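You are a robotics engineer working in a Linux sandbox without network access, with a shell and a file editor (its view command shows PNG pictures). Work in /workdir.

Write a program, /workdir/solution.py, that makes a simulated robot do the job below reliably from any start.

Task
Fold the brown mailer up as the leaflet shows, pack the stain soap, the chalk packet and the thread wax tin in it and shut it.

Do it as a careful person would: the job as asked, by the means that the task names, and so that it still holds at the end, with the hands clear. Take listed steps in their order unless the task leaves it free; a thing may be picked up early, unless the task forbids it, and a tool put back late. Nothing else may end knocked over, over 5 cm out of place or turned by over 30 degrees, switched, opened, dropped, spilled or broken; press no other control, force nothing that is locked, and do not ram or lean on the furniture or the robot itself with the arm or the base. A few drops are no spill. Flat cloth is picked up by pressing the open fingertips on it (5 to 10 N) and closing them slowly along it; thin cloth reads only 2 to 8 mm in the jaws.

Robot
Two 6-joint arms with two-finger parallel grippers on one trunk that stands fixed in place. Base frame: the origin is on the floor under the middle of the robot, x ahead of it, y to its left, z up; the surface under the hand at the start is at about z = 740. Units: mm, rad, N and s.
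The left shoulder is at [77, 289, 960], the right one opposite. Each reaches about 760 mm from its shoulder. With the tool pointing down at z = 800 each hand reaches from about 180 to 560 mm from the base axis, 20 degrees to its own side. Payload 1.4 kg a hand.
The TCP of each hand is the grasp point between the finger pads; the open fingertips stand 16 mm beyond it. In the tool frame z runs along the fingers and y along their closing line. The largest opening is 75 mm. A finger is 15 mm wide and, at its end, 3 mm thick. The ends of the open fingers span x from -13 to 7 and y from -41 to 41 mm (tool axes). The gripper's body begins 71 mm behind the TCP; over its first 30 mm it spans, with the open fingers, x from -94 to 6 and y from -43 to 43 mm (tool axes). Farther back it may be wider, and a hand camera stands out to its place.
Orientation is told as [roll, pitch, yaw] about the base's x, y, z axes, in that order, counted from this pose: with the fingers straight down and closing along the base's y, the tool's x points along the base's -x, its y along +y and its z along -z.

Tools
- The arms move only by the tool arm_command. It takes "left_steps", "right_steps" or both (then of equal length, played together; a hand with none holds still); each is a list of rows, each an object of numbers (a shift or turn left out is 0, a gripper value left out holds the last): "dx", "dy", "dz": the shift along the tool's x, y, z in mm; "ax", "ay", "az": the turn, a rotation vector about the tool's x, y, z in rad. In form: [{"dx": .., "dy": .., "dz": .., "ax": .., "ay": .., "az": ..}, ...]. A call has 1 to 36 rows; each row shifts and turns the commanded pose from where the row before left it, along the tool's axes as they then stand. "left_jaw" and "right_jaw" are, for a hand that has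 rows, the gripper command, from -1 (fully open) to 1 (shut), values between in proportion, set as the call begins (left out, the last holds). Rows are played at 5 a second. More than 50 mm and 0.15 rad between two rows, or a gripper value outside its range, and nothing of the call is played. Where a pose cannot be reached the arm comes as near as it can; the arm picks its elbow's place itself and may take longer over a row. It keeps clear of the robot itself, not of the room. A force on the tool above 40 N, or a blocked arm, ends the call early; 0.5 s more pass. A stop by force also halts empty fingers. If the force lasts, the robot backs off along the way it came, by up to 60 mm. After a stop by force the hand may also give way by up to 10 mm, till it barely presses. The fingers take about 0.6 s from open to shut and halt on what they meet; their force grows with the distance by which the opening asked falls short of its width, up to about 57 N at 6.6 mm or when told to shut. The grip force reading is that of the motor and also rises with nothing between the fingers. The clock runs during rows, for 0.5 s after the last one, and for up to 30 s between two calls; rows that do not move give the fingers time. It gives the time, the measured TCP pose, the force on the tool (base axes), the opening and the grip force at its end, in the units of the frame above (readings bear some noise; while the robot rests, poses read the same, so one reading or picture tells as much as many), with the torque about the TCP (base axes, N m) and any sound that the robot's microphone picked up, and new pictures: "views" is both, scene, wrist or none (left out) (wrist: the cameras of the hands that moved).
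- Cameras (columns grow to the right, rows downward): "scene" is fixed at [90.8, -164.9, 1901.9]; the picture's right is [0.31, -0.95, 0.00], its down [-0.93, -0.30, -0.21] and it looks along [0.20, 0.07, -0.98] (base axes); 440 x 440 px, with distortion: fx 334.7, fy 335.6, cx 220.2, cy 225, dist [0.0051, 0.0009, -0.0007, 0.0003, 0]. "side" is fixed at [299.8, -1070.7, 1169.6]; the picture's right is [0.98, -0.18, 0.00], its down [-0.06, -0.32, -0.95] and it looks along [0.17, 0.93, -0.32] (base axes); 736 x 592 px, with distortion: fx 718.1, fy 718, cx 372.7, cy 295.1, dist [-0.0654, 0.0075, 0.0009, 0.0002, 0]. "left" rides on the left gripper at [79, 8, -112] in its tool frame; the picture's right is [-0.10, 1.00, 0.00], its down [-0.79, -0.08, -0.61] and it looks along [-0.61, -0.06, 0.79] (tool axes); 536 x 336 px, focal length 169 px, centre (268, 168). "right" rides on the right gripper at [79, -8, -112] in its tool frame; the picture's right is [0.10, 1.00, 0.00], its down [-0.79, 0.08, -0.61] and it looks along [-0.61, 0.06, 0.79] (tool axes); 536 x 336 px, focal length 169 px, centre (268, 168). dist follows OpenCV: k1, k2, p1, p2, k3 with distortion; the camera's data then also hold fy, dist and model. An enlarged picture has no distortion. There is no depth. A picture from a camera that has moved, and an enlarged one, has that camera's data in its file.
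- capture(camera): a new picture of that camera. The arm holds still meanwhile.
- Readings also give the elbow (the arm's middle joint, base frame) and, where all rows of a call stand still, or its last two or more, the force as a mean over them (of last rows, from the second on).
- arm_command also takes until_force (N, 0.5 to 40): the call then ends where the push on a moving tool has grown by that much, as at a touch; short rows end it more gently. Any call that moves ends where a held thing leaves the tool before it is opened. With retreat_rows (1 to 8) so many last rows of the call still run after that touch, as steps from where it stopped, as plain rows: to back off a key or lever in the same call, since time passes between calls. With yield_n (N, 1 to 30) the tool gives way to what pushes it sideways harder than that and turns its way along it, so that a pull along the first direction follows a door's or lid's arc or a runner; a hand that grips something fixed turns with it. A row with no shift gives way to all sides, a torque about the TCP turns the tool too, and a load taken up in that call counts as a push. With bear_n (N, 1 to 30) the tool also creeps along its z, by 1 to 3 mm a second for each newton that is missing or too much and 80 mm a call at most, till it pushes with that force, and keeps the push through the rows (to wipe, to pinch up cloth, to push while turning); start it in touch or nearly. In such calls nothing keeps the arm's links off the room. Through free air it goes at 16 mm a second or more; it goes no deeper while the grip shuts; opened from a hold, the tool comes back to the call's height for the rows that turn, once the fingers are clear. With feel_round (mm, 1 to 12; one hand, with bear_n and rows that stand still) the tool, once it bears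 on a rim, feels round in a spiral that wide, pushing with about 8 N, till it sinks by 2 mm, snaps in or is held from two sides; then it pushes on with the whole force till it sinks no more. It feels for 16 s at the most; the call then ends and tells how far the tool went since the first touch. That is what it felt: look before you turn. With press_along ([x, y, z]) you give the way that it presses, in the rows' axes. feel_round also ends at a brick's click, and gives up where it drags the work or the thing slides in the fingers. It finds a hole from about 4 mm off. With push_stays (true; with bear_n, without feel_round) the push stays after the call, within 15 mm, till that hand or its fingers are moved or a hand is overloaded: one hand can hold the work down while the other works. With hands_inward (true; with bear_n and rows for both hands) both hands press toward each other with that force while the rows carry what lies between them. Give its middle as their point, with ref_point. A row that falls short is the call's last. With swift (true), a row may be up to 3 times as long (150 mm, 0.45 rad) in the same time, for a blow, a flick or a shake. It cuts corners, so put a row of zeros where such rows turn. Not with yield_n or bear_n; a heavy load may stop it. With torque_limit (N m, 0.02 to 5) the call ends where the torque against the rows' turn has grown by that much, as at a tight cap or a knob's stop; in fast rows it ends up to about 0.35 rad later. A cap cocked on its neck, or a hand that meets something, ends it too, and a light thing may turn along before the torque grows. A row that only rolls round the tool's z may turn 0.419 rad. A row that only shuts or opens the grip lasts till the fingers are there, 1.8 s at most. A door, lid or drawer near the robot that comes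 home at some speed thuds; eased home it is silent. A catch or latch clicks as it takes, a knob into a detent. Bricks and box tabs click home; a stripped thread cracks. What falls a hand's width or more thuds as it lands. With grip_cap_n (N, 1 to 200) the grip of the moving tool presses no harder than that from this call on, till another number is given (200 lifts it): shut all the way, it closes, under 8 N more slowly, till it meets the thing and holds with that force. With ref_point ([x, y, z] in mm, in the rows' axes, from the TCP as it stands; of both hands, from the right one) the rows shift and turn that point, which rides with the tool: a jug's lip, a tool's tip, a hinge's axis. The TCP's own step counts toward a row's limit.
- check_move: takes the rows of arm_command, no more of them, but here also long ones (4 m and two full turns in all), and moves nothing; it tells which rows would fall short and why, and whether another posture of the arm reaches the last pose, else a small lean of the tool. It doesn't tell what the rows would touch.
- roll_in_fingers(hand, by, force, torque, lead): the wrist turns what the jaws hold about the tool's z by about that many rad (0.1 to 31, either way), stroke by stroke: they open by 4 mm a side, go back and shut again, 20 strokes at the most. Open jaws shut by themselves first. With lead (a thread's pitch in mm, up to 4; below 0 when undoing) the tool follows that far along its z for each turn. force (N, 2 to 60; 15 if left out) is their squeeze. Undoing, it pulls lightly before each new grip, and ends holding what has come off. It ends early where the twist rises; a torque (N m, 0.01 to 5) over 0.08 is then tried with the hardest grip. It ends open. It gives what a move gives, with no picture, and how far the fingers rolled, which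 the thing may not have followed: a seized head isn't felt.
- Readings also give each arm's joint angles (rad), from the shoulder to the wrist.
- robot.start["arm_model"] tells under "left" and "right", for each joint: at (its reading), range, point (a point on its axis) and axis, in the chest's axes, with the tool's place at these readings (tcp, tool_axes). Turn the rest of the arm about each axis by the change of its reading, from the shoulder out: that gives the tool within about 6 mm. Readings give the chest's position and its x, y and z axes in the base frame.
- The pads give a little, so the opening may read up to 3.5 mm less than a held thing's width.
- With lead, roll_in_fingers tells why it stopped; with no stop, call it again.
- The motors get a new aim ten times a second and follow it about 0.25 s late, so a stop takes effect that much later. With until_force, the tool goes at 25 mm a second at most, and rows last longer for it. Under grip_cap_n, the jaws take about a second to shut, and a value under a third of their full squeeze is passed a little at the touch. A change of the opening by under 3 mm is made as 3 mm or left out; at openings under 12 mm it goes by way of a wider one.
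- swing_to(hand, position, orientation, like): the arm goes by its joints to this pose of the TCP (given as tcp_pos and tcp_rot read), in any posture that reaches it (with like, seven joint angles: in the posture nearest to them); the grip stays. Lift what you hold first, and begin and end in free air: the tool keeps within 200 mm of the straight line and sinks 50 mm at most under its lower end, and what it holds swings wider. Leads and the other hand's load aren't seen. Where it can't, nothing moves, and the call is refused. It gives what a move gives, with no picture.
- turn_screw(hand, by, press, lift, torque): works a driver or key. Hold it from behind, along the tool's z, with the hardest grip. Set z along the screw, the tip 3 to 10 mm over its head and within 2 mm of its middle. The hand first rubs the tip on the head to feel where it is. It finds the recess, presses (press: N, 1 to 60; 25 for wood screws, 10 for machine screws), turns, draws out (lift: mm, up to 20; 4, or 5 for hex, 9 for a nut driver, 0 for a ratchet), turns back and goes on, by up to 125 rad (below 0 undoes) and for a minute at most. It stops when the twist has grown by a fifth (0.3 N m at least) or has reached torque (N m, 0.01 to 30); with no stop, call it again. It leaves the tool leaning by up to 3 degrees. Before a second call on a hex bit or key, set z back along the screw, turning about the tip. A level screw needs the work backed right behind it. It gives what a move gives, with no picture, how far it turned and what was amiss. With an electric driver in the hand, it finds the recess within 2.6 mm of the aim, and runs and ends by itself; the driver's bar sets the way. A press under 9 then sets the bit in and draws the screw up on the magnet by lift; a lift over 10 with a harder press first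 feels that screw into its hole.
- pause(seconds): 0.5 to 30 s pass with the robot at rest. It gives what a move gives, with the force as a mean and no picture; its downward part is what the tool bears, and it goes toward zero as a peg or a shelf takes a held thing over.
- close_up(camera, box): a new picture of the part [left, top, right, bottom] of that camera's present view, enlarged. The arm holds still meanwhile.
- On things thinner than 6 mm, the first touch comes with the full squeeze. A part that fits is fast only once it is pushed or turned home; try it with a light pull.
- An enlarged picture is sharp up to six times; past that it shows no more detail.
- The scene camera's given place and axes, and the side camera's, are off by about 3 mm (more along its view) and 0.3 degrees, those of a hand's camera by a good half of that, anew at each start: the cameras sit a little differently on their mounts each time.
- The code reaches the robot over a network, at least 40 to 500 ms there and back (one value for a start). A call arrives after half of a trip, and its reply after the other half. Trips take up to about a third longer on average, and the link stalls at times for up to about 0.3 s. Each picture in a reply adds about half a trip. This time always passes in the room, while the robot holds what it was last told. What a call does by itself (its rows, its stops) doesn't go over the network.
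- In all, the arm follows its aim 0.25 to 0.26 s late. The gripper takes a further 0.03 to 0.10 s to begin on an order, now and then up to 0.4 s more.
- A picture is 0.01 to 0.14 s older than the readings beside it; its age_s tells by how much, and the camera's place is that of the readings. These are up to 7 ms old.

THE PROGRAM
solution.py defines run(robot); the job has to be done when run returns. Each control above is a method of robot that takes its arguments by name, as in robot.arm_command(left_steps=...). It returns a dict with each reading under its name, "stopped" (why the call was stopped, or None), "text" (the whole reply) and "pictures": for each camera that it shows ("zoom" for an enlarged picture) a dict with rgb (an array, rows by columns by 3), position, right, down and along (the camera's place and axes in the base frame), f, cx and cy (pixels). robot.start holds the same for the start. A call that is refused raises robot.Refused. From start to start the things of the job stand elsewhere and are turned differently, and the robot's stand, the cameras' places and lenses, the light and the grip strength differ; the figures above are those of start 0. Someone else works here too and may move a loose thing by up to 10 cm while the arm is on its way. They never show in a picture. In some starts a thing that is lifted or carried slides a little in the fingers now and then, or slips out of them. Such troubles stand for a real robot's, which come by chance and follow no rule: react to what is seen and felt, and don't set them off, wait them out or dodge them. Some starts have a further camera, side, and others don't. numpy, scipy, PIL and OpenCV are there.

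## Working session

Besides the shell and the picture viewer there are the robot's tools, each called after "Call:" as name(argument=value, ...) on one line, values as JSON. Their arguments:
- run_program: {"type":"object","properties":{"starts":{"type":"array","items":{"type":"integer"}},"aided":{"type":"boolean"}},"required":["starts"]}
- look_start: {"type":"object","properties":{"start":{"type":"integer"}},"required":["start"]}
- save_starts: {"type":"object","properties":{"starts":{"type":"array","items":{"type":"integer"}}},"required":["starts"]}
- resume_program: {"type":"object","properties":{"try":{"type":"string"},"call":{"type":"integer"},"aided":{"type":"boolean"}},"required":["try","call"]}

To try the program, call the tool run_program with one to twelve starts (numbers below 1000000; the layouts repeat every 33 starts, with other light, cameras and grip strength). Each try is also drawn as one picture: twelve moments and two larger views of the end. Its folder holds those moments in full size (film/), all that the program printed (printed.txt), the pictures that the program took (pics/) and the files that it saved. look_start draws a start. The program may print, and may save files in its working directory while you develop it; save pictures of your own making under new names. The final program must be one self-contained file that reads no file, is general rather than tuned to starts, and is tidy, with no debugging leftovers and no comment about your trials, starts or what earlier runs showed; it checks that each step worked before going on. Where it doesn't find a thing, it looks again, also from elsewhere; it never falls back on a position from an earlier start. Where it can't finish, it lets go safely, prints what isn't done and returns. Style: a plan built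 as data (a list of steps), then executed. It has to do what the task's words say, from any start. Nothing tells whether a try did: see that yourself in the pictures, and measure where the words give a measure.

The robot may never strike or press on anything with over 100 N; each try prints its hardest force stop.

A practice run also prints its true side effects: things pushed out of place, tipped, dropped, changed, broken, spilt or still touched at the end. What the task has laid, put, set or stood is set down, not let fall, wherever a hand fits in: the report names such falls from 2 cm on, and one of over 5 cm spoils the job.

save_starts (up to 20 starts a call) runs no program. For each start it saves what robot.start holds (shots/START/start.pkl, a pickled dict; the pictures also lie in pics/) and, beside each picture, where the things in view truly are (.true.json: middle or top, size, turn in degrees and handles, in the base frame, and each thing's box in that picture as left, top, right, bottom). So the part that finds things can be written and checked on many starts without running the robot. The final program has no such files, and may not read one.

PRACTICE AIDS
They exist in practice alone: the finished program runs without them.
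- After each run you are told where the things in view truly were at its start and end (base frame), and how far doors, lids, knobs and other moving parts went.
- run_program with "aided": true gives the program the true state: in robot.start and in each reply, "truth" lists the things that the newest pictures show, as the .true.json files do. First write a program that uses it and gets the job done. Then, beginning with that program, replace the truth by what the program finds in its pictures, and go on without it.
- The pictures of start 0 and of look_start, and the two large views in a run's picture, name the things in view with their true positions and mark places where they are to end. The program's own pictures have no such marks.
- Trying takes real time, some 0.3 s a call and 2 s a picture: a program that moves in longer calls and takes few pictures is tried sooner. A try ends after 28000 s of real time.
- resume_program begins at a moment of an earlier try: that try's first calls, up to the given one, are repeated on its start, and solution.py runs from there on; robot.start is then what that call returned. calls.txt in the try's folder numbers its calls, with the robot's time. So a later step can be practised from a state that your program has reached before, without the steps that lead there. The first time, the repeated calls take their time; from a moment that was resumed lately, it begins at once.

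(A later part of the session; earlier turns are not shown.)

View /workdir/v/a.png

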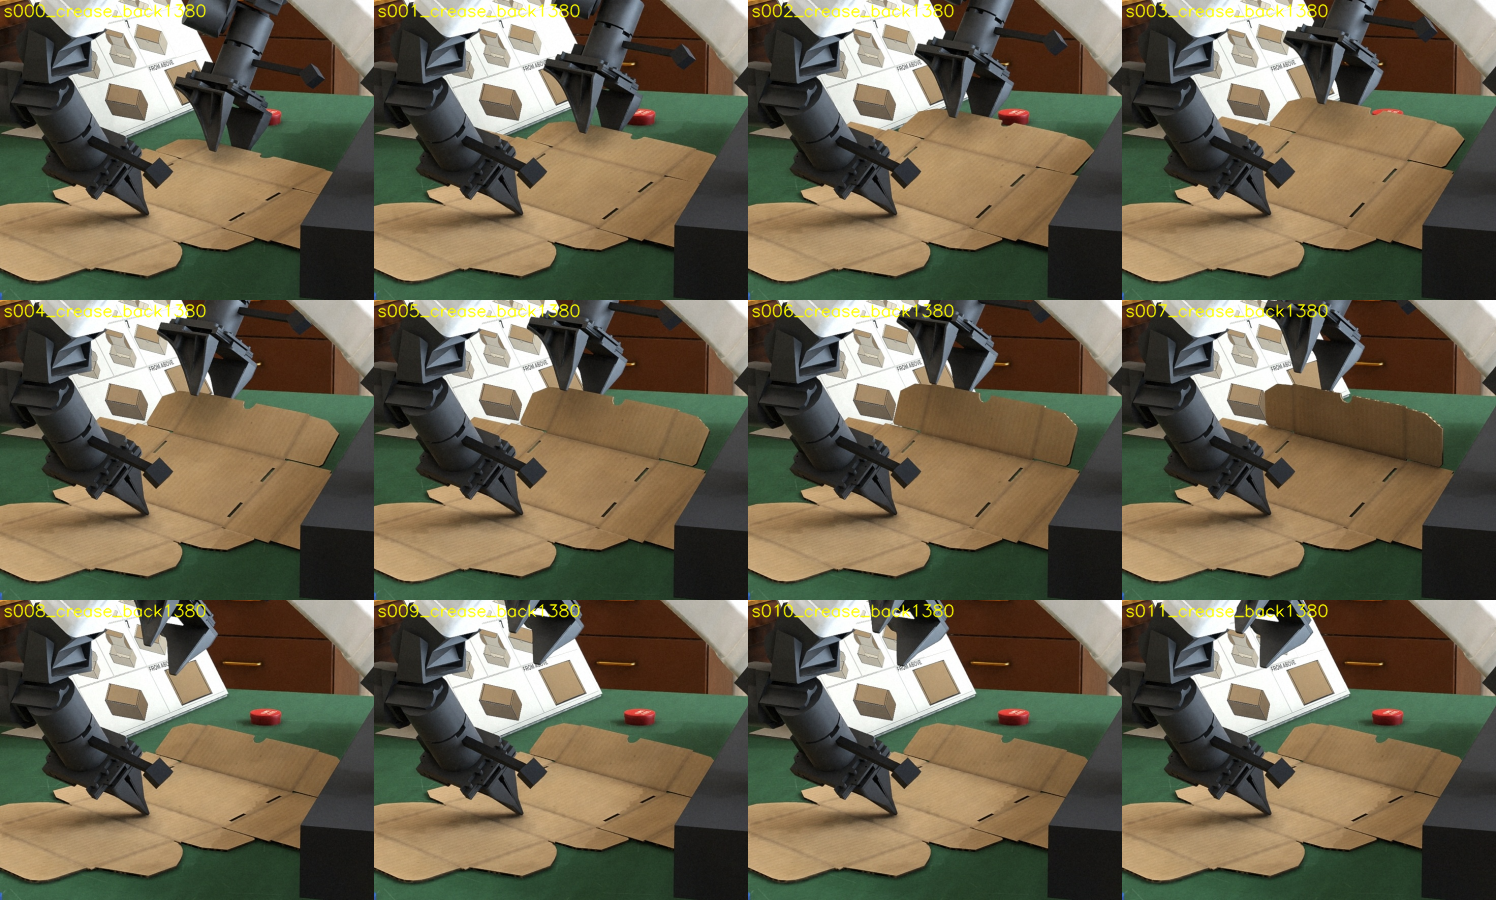

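```bash
cd /workdir; ls; wc -l src/*; cat src/70_fold.py
```

```text
build.py
dry.py
drys.sh
exp
last.sh
lg.sh
mont.py
old
pics
runs
shots
sm.sh
solution.py
src
start0
tools
v
  102 src/10_base.py
   83 src/20_mailer.py
   21 src/25_items.py
  189 src/30_vision.py
   84 src/32_shape.py
   64 src/35_find.py
  303 src/40_arm.py
  323 src/50_job.py
  182 src/60_items.py
  388 src/70_fold.py
   27 src/80_plan.py
   32 src/90_run.py
 1798 total


# ---- folding. A crease keeps about six tenths of the angle that it is bent to, so each is bent well beyond its aim.

def crease_back(work):
    """Hold the back wall down and tip the floor up. On this long lever a fingertip's friction is enough to start it."""
    body, hand, x, finger, first = work.body, "right", 42, vec(0, -28, 0), work.shape["back"]

    def steep(floor):
        return pointing(0, 7 - floor / 4, -X)

    def edge(floor, across, inward, off=0):
        angles = {"floor": floor, "front": min(floor / 3, 5)}
        return work.against("front", (x, -131 - off, 0), angles, steep(floor), finger, across, inward)

    def face(floor, across=0, inward=0, depth=24):
        lean, = along(floor, [(20, 30), (100, 55)])
        bend = np.radians(min(floor + lean - 85, 0))
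        spot = (x, depth * np.cos(bend) - 130.5, depth * np.sin(bend))
        return work.against("front", spot, {"floor": floor, "front": min(floor / 3, 6)}, pointing(0, lean, -X), finger, across, inward)

    work.hold("left", (0, 90), pointing(14, -38, -X), 18)
    body.travel({hand: [face(first, depth=-20).shifted(70 * Z)]}, jaws={hand: 56})
    if first < 6 and work.catch(hand, (x, -130.5), Y, steep(0), finger):
        body.move({hand: [edge(0, -4, 7), edge(1, 0, 7), edge(4, 0.7, 7), edge(12, 1.4, 6.5), edge(30, 1.6, 6)]}, 8)
        body.move({hand: [edge(30, 0, 1), edge(15, 0, 0, 5), edge(3, 0, 0, 15)]}, 12)
    body.move({hand: [face(first - 2, depth=-20), face(first - 2, -1, depth=0), face(first - 2, -1, 2), face(first + 4, 0.5, 2)]}, 6)
    for a in spaced(first + 10, 108, 7):
        body.move({hand: [face(a, 1.6, 0.5)]}, 15)
    body.robot.pause(seconds=15)
    body.move({hand: [face(a) for a in range(102, 41, -6)] + [face(42, depth=-30).shifted(20 * Z)]})
    work.shape.update(floor=58, back=58)
    work.withdraw("left")


def crease_front(work):
    """Pinch the front wall in the air and turn it upright, so that the table bends the floor towards it."""
    if work.shape["floor"] + work.shape["front"] < 35:
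        crease_back(work)
        work.look()
    body, hand, floor, first = work.body, "right", work.shape["floor"], work.shape["front"]

    def pinch(floor, front, back=0, force=0):
        r = turn(X, 90 - floor - front) @ pointing(32, 0, -X)
        return work.tip(work.panel("front", {"floor": floor, "front": front})((48, -104, 1.5)) - back * r[:, 2], r, force=-force * Z)

    body.travel({hand: [pinch(floor, first, 80)]}, jaws={hand: 60})
    body.follow(hand, [pinch(floor, first, back) for back in (45, 15, 0)], 15)
    work.pinch(hand, "front wall")
    body.move({hand: [pinch(floor * (1 - t), first + (85 - first) * t, force=7 * t) for t in spaced(0, 1, 0.1)]
               + [pinch(0, 104, force=7)]}, 10)
    body.robot.pause(seconds=5)
    body.move({hand: [pinch(0, 60, force=2)]}, 10)
    work.shape.update(floor=0, front=58)
    work.withdraw(hand, 70, 50)


def fold_front(work):
    """Bend the raised front wall far over."""
    body, hand, finger, first = work.body, "right", vec(0, -20, 0), work.shape["front"]

    def face(angle, across=0, inward=0, off=0):
        r = pointing(-8, np.interp(angle, (45, 85), (40, 25)), -X)
        return work.against("front", (42, -116, -off), {"front": angle}, r, finger, across, inward)

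    start = face(first, off=14)
    work.hold("left", (-12, 16), pointing(14, -25, -X), 18)
    body.travel({hand: [start.shifted(-70 * start.pose.r[:, 2])]}, jaws={hand: 40})
    body.move({hand: [start, face(first)] + [face(a, min(4.3, (a - first) / 8), 2) for a in spaced(first + 8, 148, 10)]}, 8)
    body.robot.pause(seconds=15)
    body.move({hand: [face(a) for a in range(140, 59, -10)]}, 10)
    work.shape["front"] = 83
    for h in (hand, "left"):
        work.withdraw(h)


def fold_back(work):
    """Bend the raised back wall far over, pushing on the lid just above it."""
    body, hand, first, lid = work.body, "left", work.shape["back"], work.shape["lid"]

    def face(back, across=0, inward=0, off=2, height=36):
        r = pointing(*along(back + lid, [(60, 46, -56), (150, 24, -22)]), -X)
        return work.against("lid", (20, 130 + height, -off), {"back": back, "lid": lid + 2 * across}, r, across=across, inward=inward)

    work.hold("right", (215, 0), pointing(0, 32, -Y), 15)
    body.travel({hand: [work.tip((-160, 320, 190), pointing(40, -20, -X)), work.tip((-10, 250, 110), pointing(50, -48, -X))]},
                jaws={hand: 0})
    body.move({hand: [face(first - 10, off=25, height=45), face(first - 5, off=8)]}, 30)
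    body.move({hand: [face(a, np.interp(a - first, (0, 40), (0.5, 2.7)), 1) for a in spaced(first, 152, 10)]}, 10)
    body.robot.pause(seconds=15)
    body.move({hand: [face(a) for a in range(145, 69, -10)]
               + [face(70, off=30, height=40), work.tip((-30, 230, 140), pointing(45, -38, -X))]}, 20)
    work.shape.update(back=83, lid=lid + 3)
    body.travel({hand: [work.tip((-200, 260, 200), pointing(25, -5, -X))]})
    work.withdraw("right")


def place_mailer(work):
    """Take the mailer by its front wall and slide it to where it faces the robot."""
    body, hand, goal = work.body, "left", working_place(work.table)
    spot, r = work.panel("front")((-45, -100, 1.5)), pointing(12, 90 - work.shape["front"], -X)
    body.travel({hand: [work.tip((-205, -20, 215), r), work.tip(spot - 90 * r[:, 2], r)]}, jaws={hand: 44})
    body.follow(hand, [work.tip(spot - back * r[:, 2], r) for back in (45, 15, 0)], 15)
    work.pinch(hand, "front wall", rest=5, grip_cap_n=25)
    waypoints = []
    for work.box in slide_path(work.box, goal, wrap(goal.yaw - work.box.yaw)):
        waypoints.append(work.tip(spot, r, force=-2 * Z))
    body.move({hand: waypoints}, 12)
    work.withdraw(hand, 70, 44)
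    body.move({hand: [work.tip((-170, -85, 150), r)]})
    work.look()
    if np.linalg.norm(work.box.p - goal.p) > 25 or abs(wrap(work.box.yaw - goal.yaw)) > 6:
        raise Failed("the mailer does not face the robot")


# an ear's angle, and the hand's lean and camera for it
EAR_HANDS = {"back": [(-6, -48, -2, -80), (35, -48, 15, -105), (80, -46, 32, -130), (145, -45, 40, -150)],
             "front": [(-6, -28, 24, -160), (35, -30, 22, -165), (80, -35, 12, -160), (145, -42, 2, -168)]}


def fold_ear(work, hand, wall):
    """Sweep an ear in, pushing low down so that its wall is not tipped."""
    body, s, name = work.body, side(hand), f"{hand} {wall} ear"
    spot = (144 * s, 75.5) if wall == "back" else (147 * s, -75.5)

    def face(angle, across=0, off=6):
        return work.against(name, (*spot, -off), {name: angle}, leaning(hand, *along(angle, EAR_HANDS[wall])), across=across)

    first = work.shape[name]
    start = face(first, off=20)
    body.move({hand: [start.shifted(work.box.r @ (50 * s, 0, 25))]}, 40, jaws={hand: 0})
    body.follow(hand, [start, face(first, off=13), face(first, 0.3)]
                + [face(a, np.interp(a, (40, 110), (1.2, 1.6))) for a in spaced(first + 12, 150, 10.5)])
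    end = face(75, off=22)
    body.move({hand: [face(a) for a in range(150, 79, -10)] + [end, end.shifted(-50 * end.pose.r[:, 2])]}, 15)
    work.shape[name] = 82


def fold_ears(work, hand):
    s, holder = side(hand), other(hand)
    work.hold(holder, (-155 * s, -10), leaning(hand, 31, 7, -60))
    for wall, gate in (("back", work.tip((260 * s, -20, 120), leaning(hand, -40, 0))),
                       ("front", work.tip((200 * s, -90, 120), leaning(hand, -25, 22, -150)))):
        work.body.travel({hand: [gate]}, jaws={hand: 0})
        fold_ear(work, hand, wall)
    work.body.travel({hand: [work.tip((260 * s, -20, 140), leaning(hand, -31, 7, -120))]})
    work.withdraw(holder)


def stand_back_wall(work, hand):
    """Stand the back wall upright by pressing one of its ears down. Returns the way out again."""
    body, s, slant, first = work.body, side(hand), leaning(hand, -22, 28, -170), work.shape["back"]

    def ear(back, force=0, above=0):
        return work.tip(work.panel(f"{hand} back ear", {"back": back})((141 * s, 121 + above, 1.5)), slant, force=-force * Z)

    gate = work.tip((190 * s, -20, 130), slant)
    body.travel({hand: [gate, ear(first, above=35)]}, jaws={hand: 0})
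    body.follow(hand, [ear(first, above=20), ear(first, above=10)])
    body.move({hand: [ear(first)] + [ear(92, force) for force in range(1, 15)]}, 1.5, rest=1)
    return {hand: [ear(90), ear(90, above=25), gate]}


def open_lid(work):
    """Bend the lid back out of the way."""
    body, first = work.body, work.shape["lid"]

    def face(lid, force=0, off=3):
        r = pointing(-20, np.interp(lid, (-50, 25), (48, 56)), -Y)
        return work.against("lid", (40, 240, CARD + off), {"lid": lid}, r, across=-force)

    gate, way_out = work.tip((170, -30, 170), pointing(-20, 48, -Y)), stand_back_wall(work, "left")
    work.shape["back"] = 90
    body.travel({"right": [gate, face(first, off=45)]}, jaws={"right": 0})
    body.follow("right", [face(first, off=15)] + [face(a, 1.3) for a in spaced(first - 8, -35, 10)], 15)
    body.move({"right": [face(a, off=8) for a in range(-35, 16, 10)] + [face(20, off=30), gate]}, 20)
    body.move(way_out)
    work.shape.update(back=82, lid=-6)


def curl_flap(work, hand):
    """Lift a side flap by its edge, get the fingertips under it and raise it till it arches over the ears."""
    body, s = work.body, side(hand)
    finger, steep, low = vec(0, -20 * s, 0), leaning(hand, -10, 3), leaning(hand, -38, 5)

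    def flap(outer, curl):
        return {f"{hand} outer": outer, f"{hand} top": curl / 2, f"{hand} inner": curl / 2}

    def edge(outer, curl, across, inward, off=0):
        return work.against(f"{hand} inner", (s * (246 + off), -8, 0), flap(outer, curl), steep, finger, across, inward)

    def face(outer, curl):
        y, *lean = along(outer + curl, [(20, -10, -38, 5), (60, -10, -35.3, 15), (140, 12, -30, 42)])
        return work.against(f"{hand} inner", (234 * s, y, outer / 12 - 12), flap(outer, curl), leaning(hand, *lean), across=1.3)

    body.travel({hand: [work.tip((270 * s, -8, 70), steep, finger)]}, jaws={hand: 40})
    if work.catch(hand, (246 * s, -8), -s * X, steep, finger):
        body.move({hand: [edge(0, 0, -4, 8), edge(0, 0, -1, 8)]})
        body.move({hand: [edge(*row) for row in ((1, 2, 0.5, 7), (3, 6, 1, 7), (6, 12, 1.3, 6.5), (9, 22, 1.5, 6),
                                                 (11, 35, 1.5, 5.5), (12, 50, 1.5, 5))]}, 4)
        body.move({hand: [edge(12, 50, 0, 1.5), edge(7, 36, 0, 0.5, 3), edge(3, 22, 0, 0, 10), edge(0, 15, 0, 0, 25)]}, 10)
    body.move({hand: [work.tip((275 * s, -10, 15), low)]}, 15, jaws={hand: 0})
    body.follow(hand, [work.tip((255 * s, -10, 5), low), work.tip((238 * s, -10, 5), low, force=-s * X)])
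    body.follow(hand, [face(*row) for row in ((8, 22), (18, 28), (30, 33), (45, 38), (60, 42), (75, 46), (88, 52))])


# the inner fingertip's place, the opening, the hand's lean and its push while it rolls a flap down
ROLL = [(64, 117, 68, -28, 1), (54, 104, 68, -25, 2), (48, 90, 66, -23, 3), (47, 74, 64, -20, 4), (53, 59, 56, -16, 4),
        (62, 46, 46, -10, 3), (64, 34, 44, -4, 2), (66, 27, 41, -2, 2)]


def roll_side(work, hand):
    """Curl a side flap over the ears, squeeze it shut low down and press its tabs home with the palm.

    The tabs go home only while the back wall stands between about 85 and 91 degrees. Till one side is latched, the other
    hand therefore takes that wall slowly through this range while the palm presses.
    """
    body, s, arm, helper = work.body, side(hand), work.arms[hand], other(hand)

    def astride(x, z, opening, lean=0, force=0):
        return work.tip((s * x, 15, z), leaning(hand, lean, 43), (0, s * opening / 2, 0), -force * Z)

    def palm(force):
        return work.tip((100 * s, -47, 76), leaning(hand, 0, 43), (6, 0, -87), -force * Z)

    def squeeze():
        body.move({hand: [astride(78, 27, 28)]}, jaws={hand: 28}, rest=2)
        body.move({hand: [astride(94, 23, 9)]}, 6, jaws={hand: 0}, rest=5)
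        if not 6 < arm.width < 12:
            raise Failed(f"the {hand} side wall does not fold shut")
        body.move({hand: [Waypoint(arm.pose(), -4 * Z)]}, 3, rest=1)

    def press(opening):
        body.grip(hand, opening, rest=5)
        body.move({hand: [palm(6), palm(19)]}, 6, rest=8)

    work.pinch_front(helper, 19)
    curl_flap(work, hand)
    for opening in (24, 48):
        body.move({hand: [astride(64, 117, opening, -28, 1)]}, 10, jaws={hand: opening})
    body.clicks = 0
    for row in ROLL:
        body.follow(hand, [astride(*row)], jaws={hand: row[2]})
    body.move({helper: [work.on_front(helper, 87, 9)]})
    squeeze()
    work.withdraw(helper, 60, 44)
    for opening in (9.6, 10.2, 9.2, 10.6, 9.8):
        press(opening)
        way_out = None if body.clicks or work.latched else stand_back_wall(work, helper)
        if not body.clicks:
            body.move({hand: [palm(2)]})
            squeeze()
            press(opening)
        body.move({hand: [palm(21)] * 10 * bool(body.clicks) + [palm(2)]})
        if way_out:
            body.move(way_out)
        if body.clicks:
            break
    else:
        work.pinch_front(helper, 12)
        for row in ROLL[::-1]:
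            body.move({hand: [astride(*row[:4])]}, 10, jaws={hand: row[2]})
        body.move({hand: [astride(150, 130, 68, -28)]}, 10)
        raise Failed(f"the {hand} side wall's tabs have not clicked home")
    work.withdraw(hand, 80, 44)
    work.latched.add(hand)
    work.shape.update({f"{hand} {name}": 90 for name in ("outer", "top", "inner", "front ear", "back ear")}, front=89, back=89)


def hold_lid(work, hand, lid):
    """Pinch the lid across the tuck's crease, set it at an angle and press the mailer on the table by it."""
    body, s, first = work.body, side(hand), work.shape["lid"]

    def at(angle, back=0, force=0):
        pose = work.panel("lid", {"lid": angle})
        r = turn(X, max(angle, 2)) @ leaning(hand, -42, 0, 0)
        return work.tip(pose((s * (45 + back), 240 + back, 1.5)), r, force=-force * Z)

    away = at(lid, 70).shifted(work.box.r @ (60 * s, -20, 0))
    body.travel({hand: [away, at(first, 68)]}, jaws={hand: 75})
    body.follow(hand, [at(first, back) for back in (55, 25, 0)], 15)
    body.move({hand: [at(lid)]}, 4, jaws={hand: 0}, rest=3)
    if not 0.8 < work.arms[hand].width < 6:
        raise Failed("the lid is not between the fingers")
    body.move({hand: [at(lid, force=8)]})
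    return {hand: [at(lid - 5, 68), away]}


def fold_wing(work, hand):
    """Sweep a wing in with shut fingertips, then pinch it against the lid."""
    body, s, name, lid = work.body, side(hand), f"{hand} wing", 6

    def face(angle, opening=0, force=0, off=2):
        r = pointing(-55 * s, np.interp(angle, (0, 60, 130), (6, 4, -2)), Z)
        finger = (0, -np.sign(r[1, 1]) * opening / 2, 0)
        return work.against(name, (136 * s, 202.6, -off), {name: angle, "lid": lid}, r, finger, force)

    first, gate = work.shape[name], work.tip((230 * s, 0, 170), pointing(-45 * s, 5, Z))
    start = face(first, off=22)
    way_out = hold_lid(work, other(hand), lid)
    body.travel({hand: [gate, start.shifted(work.box.r @ (50 * s, 0, 10))]}, jaws={hand: 0})
    body.follow(hand, [start, face(first, off=10), face(first, 0, 1)] + [face(a, 0, 2.5) for a in spaced(first, 75, 15)[1:]])
    for opening in (20, 40, 58):
        body.move({hand: [face(75, opening, 2.5)]}, jaws={hand: opening})
    for angle, opening in ((90, 56), (105, 50), (120, 42), (135, 35), (150, 27)):
        body.follow(hand, [face(angle, opening, 2.5 * np.sin(np.radians(angle)))], jaws={hand: opening})
    body.move({hand: [face(166, 12, off=0)]}, jaws={hand: 12}, rest=5)
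    for angle, opening in ((150, 30), (130, 44), (105, 58)):
        body.move({hand: [face(angle, opening, off=4)]}, jaws={hand: opening})
    end = face(85, 58, off=10)
    body.move({hand: [end, end.shifted(work.box.r @ (70 * s, -10, 20))]})
    work.shape.update({name: 92, "lid": 2})
    body.travel({hand: [gate]})
    body.move({other(hand): [Waypoint(work.arms[other(hand)].goal)]})
    body.grip(other(hand), 60)
    body.move(way_out)


def hold_side(work, hand):
    """Press the mailer on the table by the top of a side wall, clear of the lid's way."""
    s, r = side(hand), leaning(hand, -36, 5)
    top = vec(102 * s, 0, 72)
    work.body.travel({hand: [work.tip((220 * s, -30, 170), r), work.tip(top + (25 * s, 0, 45), r)]}, jaws={hand: 0})
    work.body.follow(hand, [work.tip(top + height * Z, r) for height in (25, 14, 6)])
    work.body.move({hand: [work.tip(top, r), work.tip(top, r, force=-18 * Z)]}, 5)


def fold_tuck(work, hand):
    """Pinch the tuck from above and turn it to a right angle."""
    body, first = work.body, work.shape["lid"]

    def pinch(lid, tuck, height=30, torque=0):
        pose = work.panel("tuck", {"lid": lid, "tuck": tuck})
        way = work.tip(pose((45 * side(hand), 250 + height, 1.5)), pose.r @ turn(X, -90) @ leaning(hand, -15, 0, 0))
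        return Waypoint(way.pose, torque=work.box.r @ X * torque)

    astride = [pinch(first, 30, height).shifted(work.box.r @ (0, 12, 5)) for height in (100, 80, 55, 32)]
    body.travel({hand: [work.tip((200 * side(hand), -10, 250), leaning(hand, -20, 35, -60)), astride[0]]}, jaws={hand: 70})
    body.follow(hand, astride[1:])
    body.move({hand: [pinch(first, 30)]}, jaws={hand: 0}, rest=3)
    if not 0.8 < work.arms[hand].width < 6:
        raise Failed("the tuck is not between the fingers")
    body.move({hand: [pinch(np.interp(t, (30, 100), (first, -20)), t, torque=250) for t in range(40, 101, 10)]})
    body.move({hand: [pinch(np.interp(t, (50, 100), (first, -20)), t) for t in range(100, 49, -10)]})
    body.grip(hand, 40)
    body.move({hand: [pinch(first, 50, 60), pinch(first, 50, 95)]})
    work.shape.update(lid=max(first, -2), tuck=42)


def shut_lid(work, hand):
    """Bring the lid down by its tuck, steer the tuck inside the front wall with a finger each side of its crease, and press."""
    body, depth = work.body, 39
    hold_side(work, other(hand))
    fold_tuck(work, hand)

    def push(lid, tuck, force=True, depth=depth, off=1, lean=None):
        pose = work.panel("tuck", {"lid": lid, "tuck": tuck})
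        across, bend = force * np.interp(tuck, (50, 100), (0, 240)) / depth, np.radians(tuck)
        down = (force * np.interp(lid, (-8, 30), (30, 210)) - across * (depth + 119 * np.cos(bend))) / (119 * np.sin(bend))
        return work.tip(pose((0, 250 + depth, -off)), leaning(hand, -15, lean or 23, 0), (0, 31 * side(hand), 0),
                        pose.r @ (0, max(down, -0.6 * across), across))

    def cage(lid, tuck):
        flap, cover = (work.panel(name, {"lid": lid, "tuck": tuck}) for name in ("tuck", "lid"))
        r = leaning(hand, -12, np.interp(lid, (26, 47, 68), (14, 22, 34)), 0)
        point, normal, closing = flap((0, 250 + depth, 0)), cover.r[:, 2], -side(hand) * r[:, 1]
        opening = (cover((0, 200, 0)) - point) @ normal / (closing @ normal)
        lever = cover.inverse()(point + opening * closing)[1] - 130.6
        force = 200 / depth * (flap.r[:, 2] - normal * 119 * np.cos(np.radians(tuck)) / lever)
        return work.tip(point, r, (0, side(hand) * opening / 2, 0), force), opening

    def top(lid, opening, lean, force):
        return work.against("lid", (0, 217, 0), {"lid": lid}, leaning(hand, -12, lean, 0), (0, -side(hand) * opening / 2, 0), force)

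    lid, tuck = work.shape["lid"], work.shape["tuck"] + 6
    body.move({hand: [push(lid, tuck, False, 80, 16, 38)]}, jaws={hand: 60})
    body.follow(hand, [push(lid, tuck, False, 60, 16, 33), push(lid, tuck, False, off=13, lean=26), push(lid, tuck, False, off=5)]
                + [push(*row) for row in ((2, 50), (5, 62), (9, 74), (14, 84), (20, 92), (26, 99))])
    for row in ((28, 100), (34, 105), (40, 110), (47, 114), (54, 117), (59, 117), (64, 116), (68, 113)):
        waypoint, opening = cage(*row)
        body.follow(hand, [waypoint], jaws={hand: opening})
    for row in ((69, 44, 30, 3.5), (70, 54, 22, 3.5), (71, 66, 20, 4)):
        body.move({hand: [top(*row)]}, jaws={hand: row[1]})
    body.follow(hand, [top(lid, 66, 20, 4.5) for lid in (76, 81, 86, 90)])
    body.move({hand: [top(90, 66, 20, 10)]}, rest=3)
    work.shape.update(lid=90, tuck=90)
    for h in (hand, other(hand)):
        work.withdraw(h, 70)
```

```bash
cd /workdir; cat src/50_job.py; cat src/80_plan.py src/90_run.py
```

```text
# ---------------------------------------------------------------- ways to hold the hands

def facing(yaw, lean=0, towards=0):
    """A tool orientation: fingers down and turned by yaw, then leant so that the tips lead towards an azimuth."""
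    return turn(turn(Z, towards) @ -Y, lean) @ turn(Z, yaw) @ DOWN


def pointing(lean_x, lean_y, camera):
    """A tool orientation whose tips lead by these angles along x and y, with the hand's camera towards a direction."""
    z = unit((np.tan(np.radians(lean_x)), np.tan(np.radians(lean_y)), -1))
    y = unit(np.cross(z, camera))
    return np.c_[np.cross(y, z), y, z]


def side(hand):
    """The sign of the mailer's x on a hand's side, once the mailer faces the robot."""
    return 1 if hand == "right" else -1


def other(hand):
    return HANDS[hand == "left"]


def leaning(hand, outward, backward, camera=-90):
    """`pointing` as the right hand would, with the camera towards an azimuth; the left hand's is the mirror image."""
    return pointing(side(hand) * outward, backward, turn(Z, camera) @ X * (side(hand), 1, 1))


def from_shoulder(hand, points):
    return np.asarray(points)[..., :2] - (60, -300 * side(hand))


def natural(hand, point):
    """The pose in which a hand reaches a point most easily."""
    out = from_shoulder(hand, point)
    return Pose(point, facing(azimuth(out), max(20, (np.linalg.norm(out) - 440) / 4.5), azimuth(out)))


def along(value, table):
    """Interpolates the row of a table whose first column has this value."""
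    table = np.array(table, float)
    return [np.interp(value, table[:, 0], column) for column in table.T[1:]]


# ---------------------------------------------------------------- where the mailer goes

MIDDLE = vec(0, 55, 0)


def _press_spots():
    polygons = [np.array(p[3], np.float32) for p in PANELS.values()]
    return np.array([(x, y, CARD) for x in range(-225, 226, 15) for y in range(-112, 300, 15)
                     if max(cv2.pointPolygonTest(g, (x, y), True) for g in polygons) > 8
                     and np.linalg.norm(BLANK_RIM[0] - (x, y, CARD), axis=1).min() > 28])


PRESS_SPOTS = _press_spots()


def slide_path(start, goal, turning):
    """Poses of the blank while it turns about its middle and that middle goes straight."""
    a, b = start(MIDDLE), goal(MIDDLE)
    n = int(max(abs(turning) / 4, np.linalg.norm(b - a) / 10)) + 1
    return [on_table(*(a + (b - a) * t)[:2], start.yaw + turning * t) * Pose(-MIDDLE) for t in np.arange(n + 1) / n]


def crowding(table, poses):
    """A cost that grows as the flat blank comes near other things."""
    rims = np.array([pose(BLANK_RIM[0][::4]) for pose in poses])
    return (np.maximum(0, 40 - table.room(rims).min(1)) ** 2).sum()


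def raising_place(table):
    """Where the blank lies while its front and back walls are raised: askew, so that each hand reaches one of them."""
    x = np.clip(table.low[0] + 80, 378, 400)
    places = {(dx, dy): on_table(x - dx, dy - 20, -28) for dx, dy in product((0, 10), range(0, 81, 10))}
    return places[min(places, key=lambda d: np.hypot(*d) + crowding(table, [places[d]]))]


def working_place(table):
    """Where the mailer stands for the rest of the job: square in front of the robot."""
    return on_table(np.interp(table.low[0], (150, 200, 310, 350), (375, 395, 395, 425)), 0, -90)


def plan_slide(table, start, goal):
    """The blank's best path from start to goal, straight or by way of a place with room to turn."""
    short = wrap(goal.yaw - start.yaw)
    paths = []
    for turning in [short] + [short - 360 * np.sign(short)] * int(abs(short) > 100):
        paths.append(slide_path(start, goal, turning))
        for x, y, share in product(range(0, 81, 40), range(-40, 121, 40), (0, 0.5)):
            via = on_table(max(350, table.low[0] + 110) + x, y, start.yaw + share * turning) * Pose(-MIDDLE)
            paths.append(slide_path(start, via, share * turning) + slide_path(via, goal, (1 - share) * turning)[1:])
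    return min(paths, key=lambda path: crowding(table, path) + 30 * len(path))


# ---------------------------------------------------------------- the job

def sight_pose(hand, x, y, z, yaw, lean, towards):
    """A pose given for the left hand; the right hand's is the mirror image."""
    s = -side(hand)
    return Pose((x, s * y, z), facing(s * yaw, lean, s * towards))


WATCH = (280, 250, 1040, -45, 35, -45)
ASIDE = (180, 520, 970, 30, 5, 30)


class Work:
    """What is known of the scene, and the moves that all steps share. Points are in the mailer's frame."""

    def __init__(self, robot):
        self.body = Body(robot)
        self.arms = self.body.arms
        self.box, self.table = None, None
        self.shape = dict.fromkeys(PANELS, 0)
        self.places, self.latched = {}, set()

    def park(self, sight=WATCH, hands=HANDS):
        poses = {h: sight_pose(h, *sight) for h in hands}
        ways = {h: [Waypoint(pose)] for h, pose in poses.items() if np.linalg.norm(self.arms[h].goal.p - pose.p) > 15}
        if ways:
            self.body.travel(ways, jaws=dict.fromkeys(ways, 75), rest=1)

    def around(self, margin, flat=()):
        """Points that enclose the mailer, also if some of its creases should be flat."""
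        points = [corners(name, pose, 0) for shape in (self.shape, {**self.shape, **dict.fromkeys(flat, 0)})
                  for name, pose in panel_poses(self.box, shape).items()]
        return (np.concatenate(points)[:, None] + cuboid((-margin, -margin, 0), (margin, margin, 0))).reshape(-1, 3)

    def look(self, *creases):
        """Find the mailer and measure these creases, and those of its walls and lid that may have given way."""
        watched = [name for name in (("lid",) if self.latched else ("floor", "front", "back", "lid")) if self.shape[name]]
        watched += [name for name in PANELS if "ear" in name and PANELS[name][0] in watched]
        loose = [name for name in PANELS if name in creases or name in watched]
        expected = self.box
        for sight, margin in ((WATCH, 45), (WATCH, 100), (ASIDE, 200)):
            self.park(sight)
            self.views = [self.body.view("scene", self.around(margin, creases))]
            found, share = search_mailer(self.views[0], self.box, self.shape, 44, margin + 90)
            if share > 0.5:
                moved, self.box = np.linalg.norm(found.p - self.box.p), found
                if moved < margin:
                    break
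        else:
            raise Failed("the mailer is not to be seen")
        self.box = fit_mailer(self.views[0], self.box, self.shape, loose)
        if loose:
            self.park()
            self.views += [self.body.view(hand, self.around(25, creases)) for hand in HANDS]
            guesses = [self.box, expected] if apart(self.box, expected) > 3 else [self.box]
            self.box, self.shape = fit_shape(self.views, guesses, self.shape, loose)

    def tip(self, point, r, finger=(0, 0, 0), force=(0, 0, 0)):
        """The waypoint that puts a point of the fingers at a point with a force."""
        pose, force = self.box * Pose(point, r) * Pose(-np.asarray(finger)), self.box.r @ force
        return Waypoint(pose, force, np.cross(pose.r @ finger, force))

    def panel(self, name, angles={}):
        return panel_poses(Pose(), {**self.shape, **angles})[name]

    def against(self, name, spot, angles, r, finger=(0, 0, 0), across=0, inward=0):
        """The waypoint that pushes a spot of a panel's outer face, across the panel and towards its crease."""
        pose = self.panel(name, angles)
        point = pose(spot)
        point[2] = max(point[2], 0)
        return self.tip(point, r, finger, pose.r @ (across * Z + inward * np.cross(PANELS[name][2], Z)))

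    def where(self, hand, finger=(0, 0, 0)):
        return self.box.inverse()(self.arms[hand].pose()(finger))

    def hold(self, hand, point, r, force=20):
        """Press a flat panel on the table with shut fingertips, partly along them to spare the wrist."""
        point = vec(*point, CARD)
        self.body.travel({hand: [self.tip(point - 90 * r[:, 2] + 30 * Z, r)]}, jaws={hand: 0})
        self.body.move({hand: [self.tip(point + 20 * Z, r), self.tip(point + 4 * Z, r),
                               self.tip(point, r, force=force * unit(r[:, 2] * (0.4, 0.4, 0) - Z))]}, step=15)

    def pinch(self, hand, panel, **options):
        self.body.grip(hand, 0, **options)
        if not 0.8 < self.arms[hand].width < 6:
            raise Failed(f"the {panel} is not between the fingers")

    def on_front(self, hand, angle, force=0, back=0):
        """The waypoint at which the fingers stand astride the front wall and press it on the table."""
        r = leaning(hand, -24, 90 - angle, 0)
        return self.tip(self.panel("front", {"front": angle})((58 * side(hand), -104, 1.5)) - back * r[:, 2], r, force=-force * Z)

    def pinch_front(self, hand, force):
        """Take the front wall between the fingers, set it upright and press the mailer on the table by it."""
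        gate = self.on_front(hand, 87).shifted(self.box.r @ (120 * side(hand), -15, 110))
        self.body.travel({hand: [gate, self.on_front(hand, 87, back=70)]}, jaws={hand: 44})
        self.body.follow(hand, [self.on_front(hand, 87, back=back) for back in (40, 15, 0)])
        self.pinch(hand, "front wall")
        self.body.move({hand: [self.on_front(hand, 87, force)]})
        self.shape["front"] = 87

    def withdraw(self, hand, by=90, opening=None):
        """Take the load off, open the fingers if told to, and draw back along them."""
        rest = Waypoint(self.arms[hand].goal)
        if opening:
            self.body.move({hand: [rest]}, step=5)
            self.body.grip(hand, opening, grip_cap_n=200)
        self.body.move({hand: [rest, rest.shifted(12 * Z), rest.shifted(12 * Z - by * rest.pose.r[:, 2])]}, rest=2)

    def let_go(self):
        """After a trouble: take the load off both hands, free the fingers and draw them back."""
        for hand in sorted(HANDS, key=lambda h: np.linalg.norm(self.arms[h].push[:3])):
            arm = self.arms[hand]
            if arm.goal.p[2] < TABLE + 200:
                try:
                    self.withdraw(hand, 70, min(75, arm.width + 25) if 0.8 < arm.width else None)
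                except (Failed, self.body.robot.Refused) as trouble:
                    print(f"The {hand} hand does not draw back freely: {trouble}.")

    def catch(self, hand, edge, inward, r, finger):
        """Set a fingertip on the table outside a flat panel's edge and slide it in; whether it met the edge."""
        edge = vec(*edge, 0)
        for gap in (5, 8, 11):
            start = edge - gap * inward
            self.body.move({hand: [self.tip(start + 25 * Z, r, finger), self.tip(start + 8 * Z, r, finger)]}, step=15)
            self.body.move({hand: [self.tip(start, r, finger), self.tip(start, r, finger, -4 * Z)]}, step=3)
            landed = self.where(hand, finger)
            goal = landed + inward * ((edge - landed) @ inward)
            self.body.move({hand: [self.tip(landed, r, finger, 1.5 * inward - 4 * Z),
                                   self.tip(goal, r, finger, 3 * inward - 4 * Z),
                                   self.tip(goal, r, finger, 5 * inward - 4 * Z)]}, step=2, rest=1)
            caught = self.where(hand, finger)
            if (edge - landed) @ inward > -1 and (caught - edge) @ inward < 6 and caught[2] - landed[2] < 2:
                return True
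            self.body.move({hand: [self.tip(caught - 12 * inward + 3 * Z, r, finger)]})
        return False


# ---- getting ready

SIGHTS = [(330, 200, 900, 0, 10, -30), (360, 120, 830, -70, 10, -60), (300, 90, 850, -120, 25, -90),
          (400, 60, 820, 20, 35, 0), (380, 0, 830, -40, 35, -100), (280, 60, 820, 40, 5, 0),
          (380, 180, 810, -20, 25, -120)]
CLOSE_SIGHTS = [(400, 150, 800, -10, 45, -85), (400, 20, 810, 80, 25, -40), (440, 90, 830, -90, 30, -30),
                (360, 60, 800, -25, 45, -35), WATCH]


def survey(work):
    """Find the blank and the table, and correct the overhead camera's pose by the blank."""
    work.park(ASIDE)
    whole = work.body.view("scene")
    rough, share = search_mailer(whole, on_table(450, 0, 0), work.shape, 180, 300)
    if share < 0.5:
        raise Failed("the blank is not in the picture")
    view = work.body.view("scene", rough(cuboid((-270, -150, 0), (270, 330, 0))))
    given = view.pose = work.body.lenses["scene"].pose
    fit_to_blank(view, rough, 12)
    seen = given * view.pose.inverse() * rough
    middle = seen(MIDDLE)
    middle = given.p + (middle - given.p) * (TABLE - given.p[2]) / (middle[2] - given.p[2])
    work.box = on_table(*middle[:2], seen.yaw) * Pose(-MIDDLE)
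    view.pose = given
    fit_to_blank(view, work.box, 5, (4, 0.005))
    whole.pose = work.body.overhead = view.pose
    work.table = Table(whole, work.box)
    found = {item: find_item(whole, item, work.table.low, work.table.high, tolerance=16) for item in ITEMS}
    work.places = {item: pose for item, pose in found.items() if pose}


def calibrate(work, hand, sights):
    """Learn where a hand truly is from its camera's pictures of the flat blank."""
    arm, before = work.arms[hand], work.box
    known, errors = list(arm.sightings), arm.errors
    for pose in [sight_pose(hand, *sight) for sight in sights]:
        if arm.solve(pose, arm.zero) is None:
            continue
        work.body.travel({hand: [Waypoint(pose)]}, rest=2)
        view = work.body.view(hand)
        agree, information = fit_to_blank(view, work.box, 25 if len(arm.sightings) < 3 else 12)
        if agree > 50:
            arm.learn(view.pose, information)
    work.look()
    if apart(work.box, before) > 5:
        arm.sightings, arm.errors = known, errors
        raise Failed("the blank moved while it served as the reference")
    if len(arm.sightings) < 3:
        raise Failed(f"the {hand} hand's camera does not see the blank")


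def slide_stroke(work, path):
    """Press on the flat blank with both hands and take it as far along a path as they reach."""
    tracks = np.array([pose(PRESS_SPOTS) for pose in path])
    room = {}
    for h in HANDS:
        out = np.linalg.norm(from_shoulder(h, tracks), axis=-1)
        room[h] = np.minimum.reduce([590 - out, out - 250, tracks[..., 0] - max(work.table.low[0] + 25, 300),
                                     150 - np.linalg.norm(tracks - tracks[0], axis=-1)])
    spans = np.linalg.norm(PRESS_SPOTS[:, None] - PRESS_SPOTS, axis=-1) - 200
    across = tracks[:, :, None, 1] - tracks[:, None, :, 1] - 180
    margin = np.minimum(np.minimum(room["left"][:, :, None], room["right"][:, None]), np.minimum(spans, across))
    margin = np.minimum.accumulate(margin)
    last = int((margin.max((1, 2)) >= 0).sum()) - 1
    if last < 1:
        raise Failed("the blank is out of reach")
    ways = {h: tracks[:last + 1, i] for h, i in zip(HANDS, np.unravel_index(margin[last].argmax(), spans.shape))}

    def at(hand, point, height=0, force=(0, 0, 0)):
        return Waypoint(natural(hand, point).shifted(height * Z), force)

    work.body.travel({h: [at(h, w[0], 60)] for h, w in ways.items()}, jaws=dict.fromkeys(HANDS, 0))
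    work.body.move({h: [at(h, w[0], 10), at(h, w[0], 0, -10 * Z)] for h, w in ways.items()}, step=12)
    work.body.move({h: [at(h, p, 0, 5 * unit(d) - 10 * Z) for p, d in zip(w, np.gradient(w, axis=0))]
                    for h, w in ways.items()}, step=40)
    work.body.move({h: [at(h, w[-1], 0, -8 * Z), at(h, w[-1], 5), at(h, w[-1], 60)] for h, w in ways.items()})
    work.box = path[last]


def slide_blank(work):
    goal = raising_place(work.table)
    for _ in range(12):
        if np.linalg.norm(work.box.p - goal.p) < 15 and abs(wrap(work.box.yaw - goal.yaw)) < 4:
            return
        slide_stroke(work, plan_slide(work.table, work.box, goal))
        work.look()
    raise Failed("the blank does not slide into place")


# ---------------------------------------------------------------- the plan
# A step's angles are the ranges in which its creases must be seen afterwards.

Step = namedtuple("Step", "name action arguments angles", defaults=((), {}))
FLAT, RAISED, UPRIGHT, SQUARE = (-5, 8), (42, 102), (68, 102), (85, 103)

PLAN = [
    Step("find the blank", survey),
    *[Step(f"calibrate the {h} arm", calibrate, (h, SIGHTS)) for h in HANDS],
    Step("clear the table round the blank", clear_table),
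    Step("slide the blank within reach", slide_blank),
    *[Step(f"refine the {h} arm's calibration", calibrate, (h, CLOSE_SIGHTS)) for h in HANDS],
    Step("crease the back wall", crease_back, (), {"floor": RAISED, "back": RAISED}),
    Step("crease the front wall", crease_front, (), {"floor": FLAT, "front": RAISED}),
    Step("fold the front wall up", fold_front, (), {"front": UPRIGHT}),
    Step("fold the back wall up", fold_back, (), {"back": UPRIGHT, "lid": (-30, 45)}),
    Step("turn the mailer to face the robot", place_mailer),
    *[Step(f"fold the {h} ears in", fold_ears, (h,), {f"{h} back ear": UPRIGHT, f"{h} front ear": UPRIGHT})
      for h in ("right", "left")],
    Step("bend the lid out of the way", open_lid, (), {"lid": (-30, 6)}),
    *[Step(f"roll the {h} side wall in", roll_side, (h,), {f"{h} outer": SQUARE}) for h in ("right", "left")],
    *[Step(f"pack the {item.name}", pack, (item,)) for item in ITEMS],
    *[Step(f"fold the {h} wing", fold_wing, (h,), {f"{h} wing": SQUARE}) for h in ("right", "left")],
    Step("fold the tuck and shut the lid", shut_lid, ("right",), {"lid": SQUARE, "tuck": (75, 115)}),
]


def check(work, step):
    work.look(*step.angles)
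    for name, (low, high) in step.angles.items():
        if not low <= work.shape[name] <= high:
            raise Failed(f"the crease of the {name} stands at {work.shape[name]:.0f} degrees")


def attempt(work, step):
    """Carry out one step and check it, beginning it anew after a trouble. Returns whether it was done."""
    for again in range(4):
        try:
            if again and work.table:
                work.look(*step.angles)
            step.action(work, *step.arguments)
            if step.angles:
                check(work, step)
            return True
        except (Failed, work.body.robot.Refused) as trouble:
            print(f"Trouble at '{step.name}': {trouble}.")
            work.let_go()
    return False


def run(robot):
    work = Work(robot)
    for index, step in enumerate(PLAN):
        if not attempt(work, step):
            print("Not done:", "; ".join(step.name for step in PLAN[index:]))
            return
    print("The mailer is folded, packed and shut.")
```

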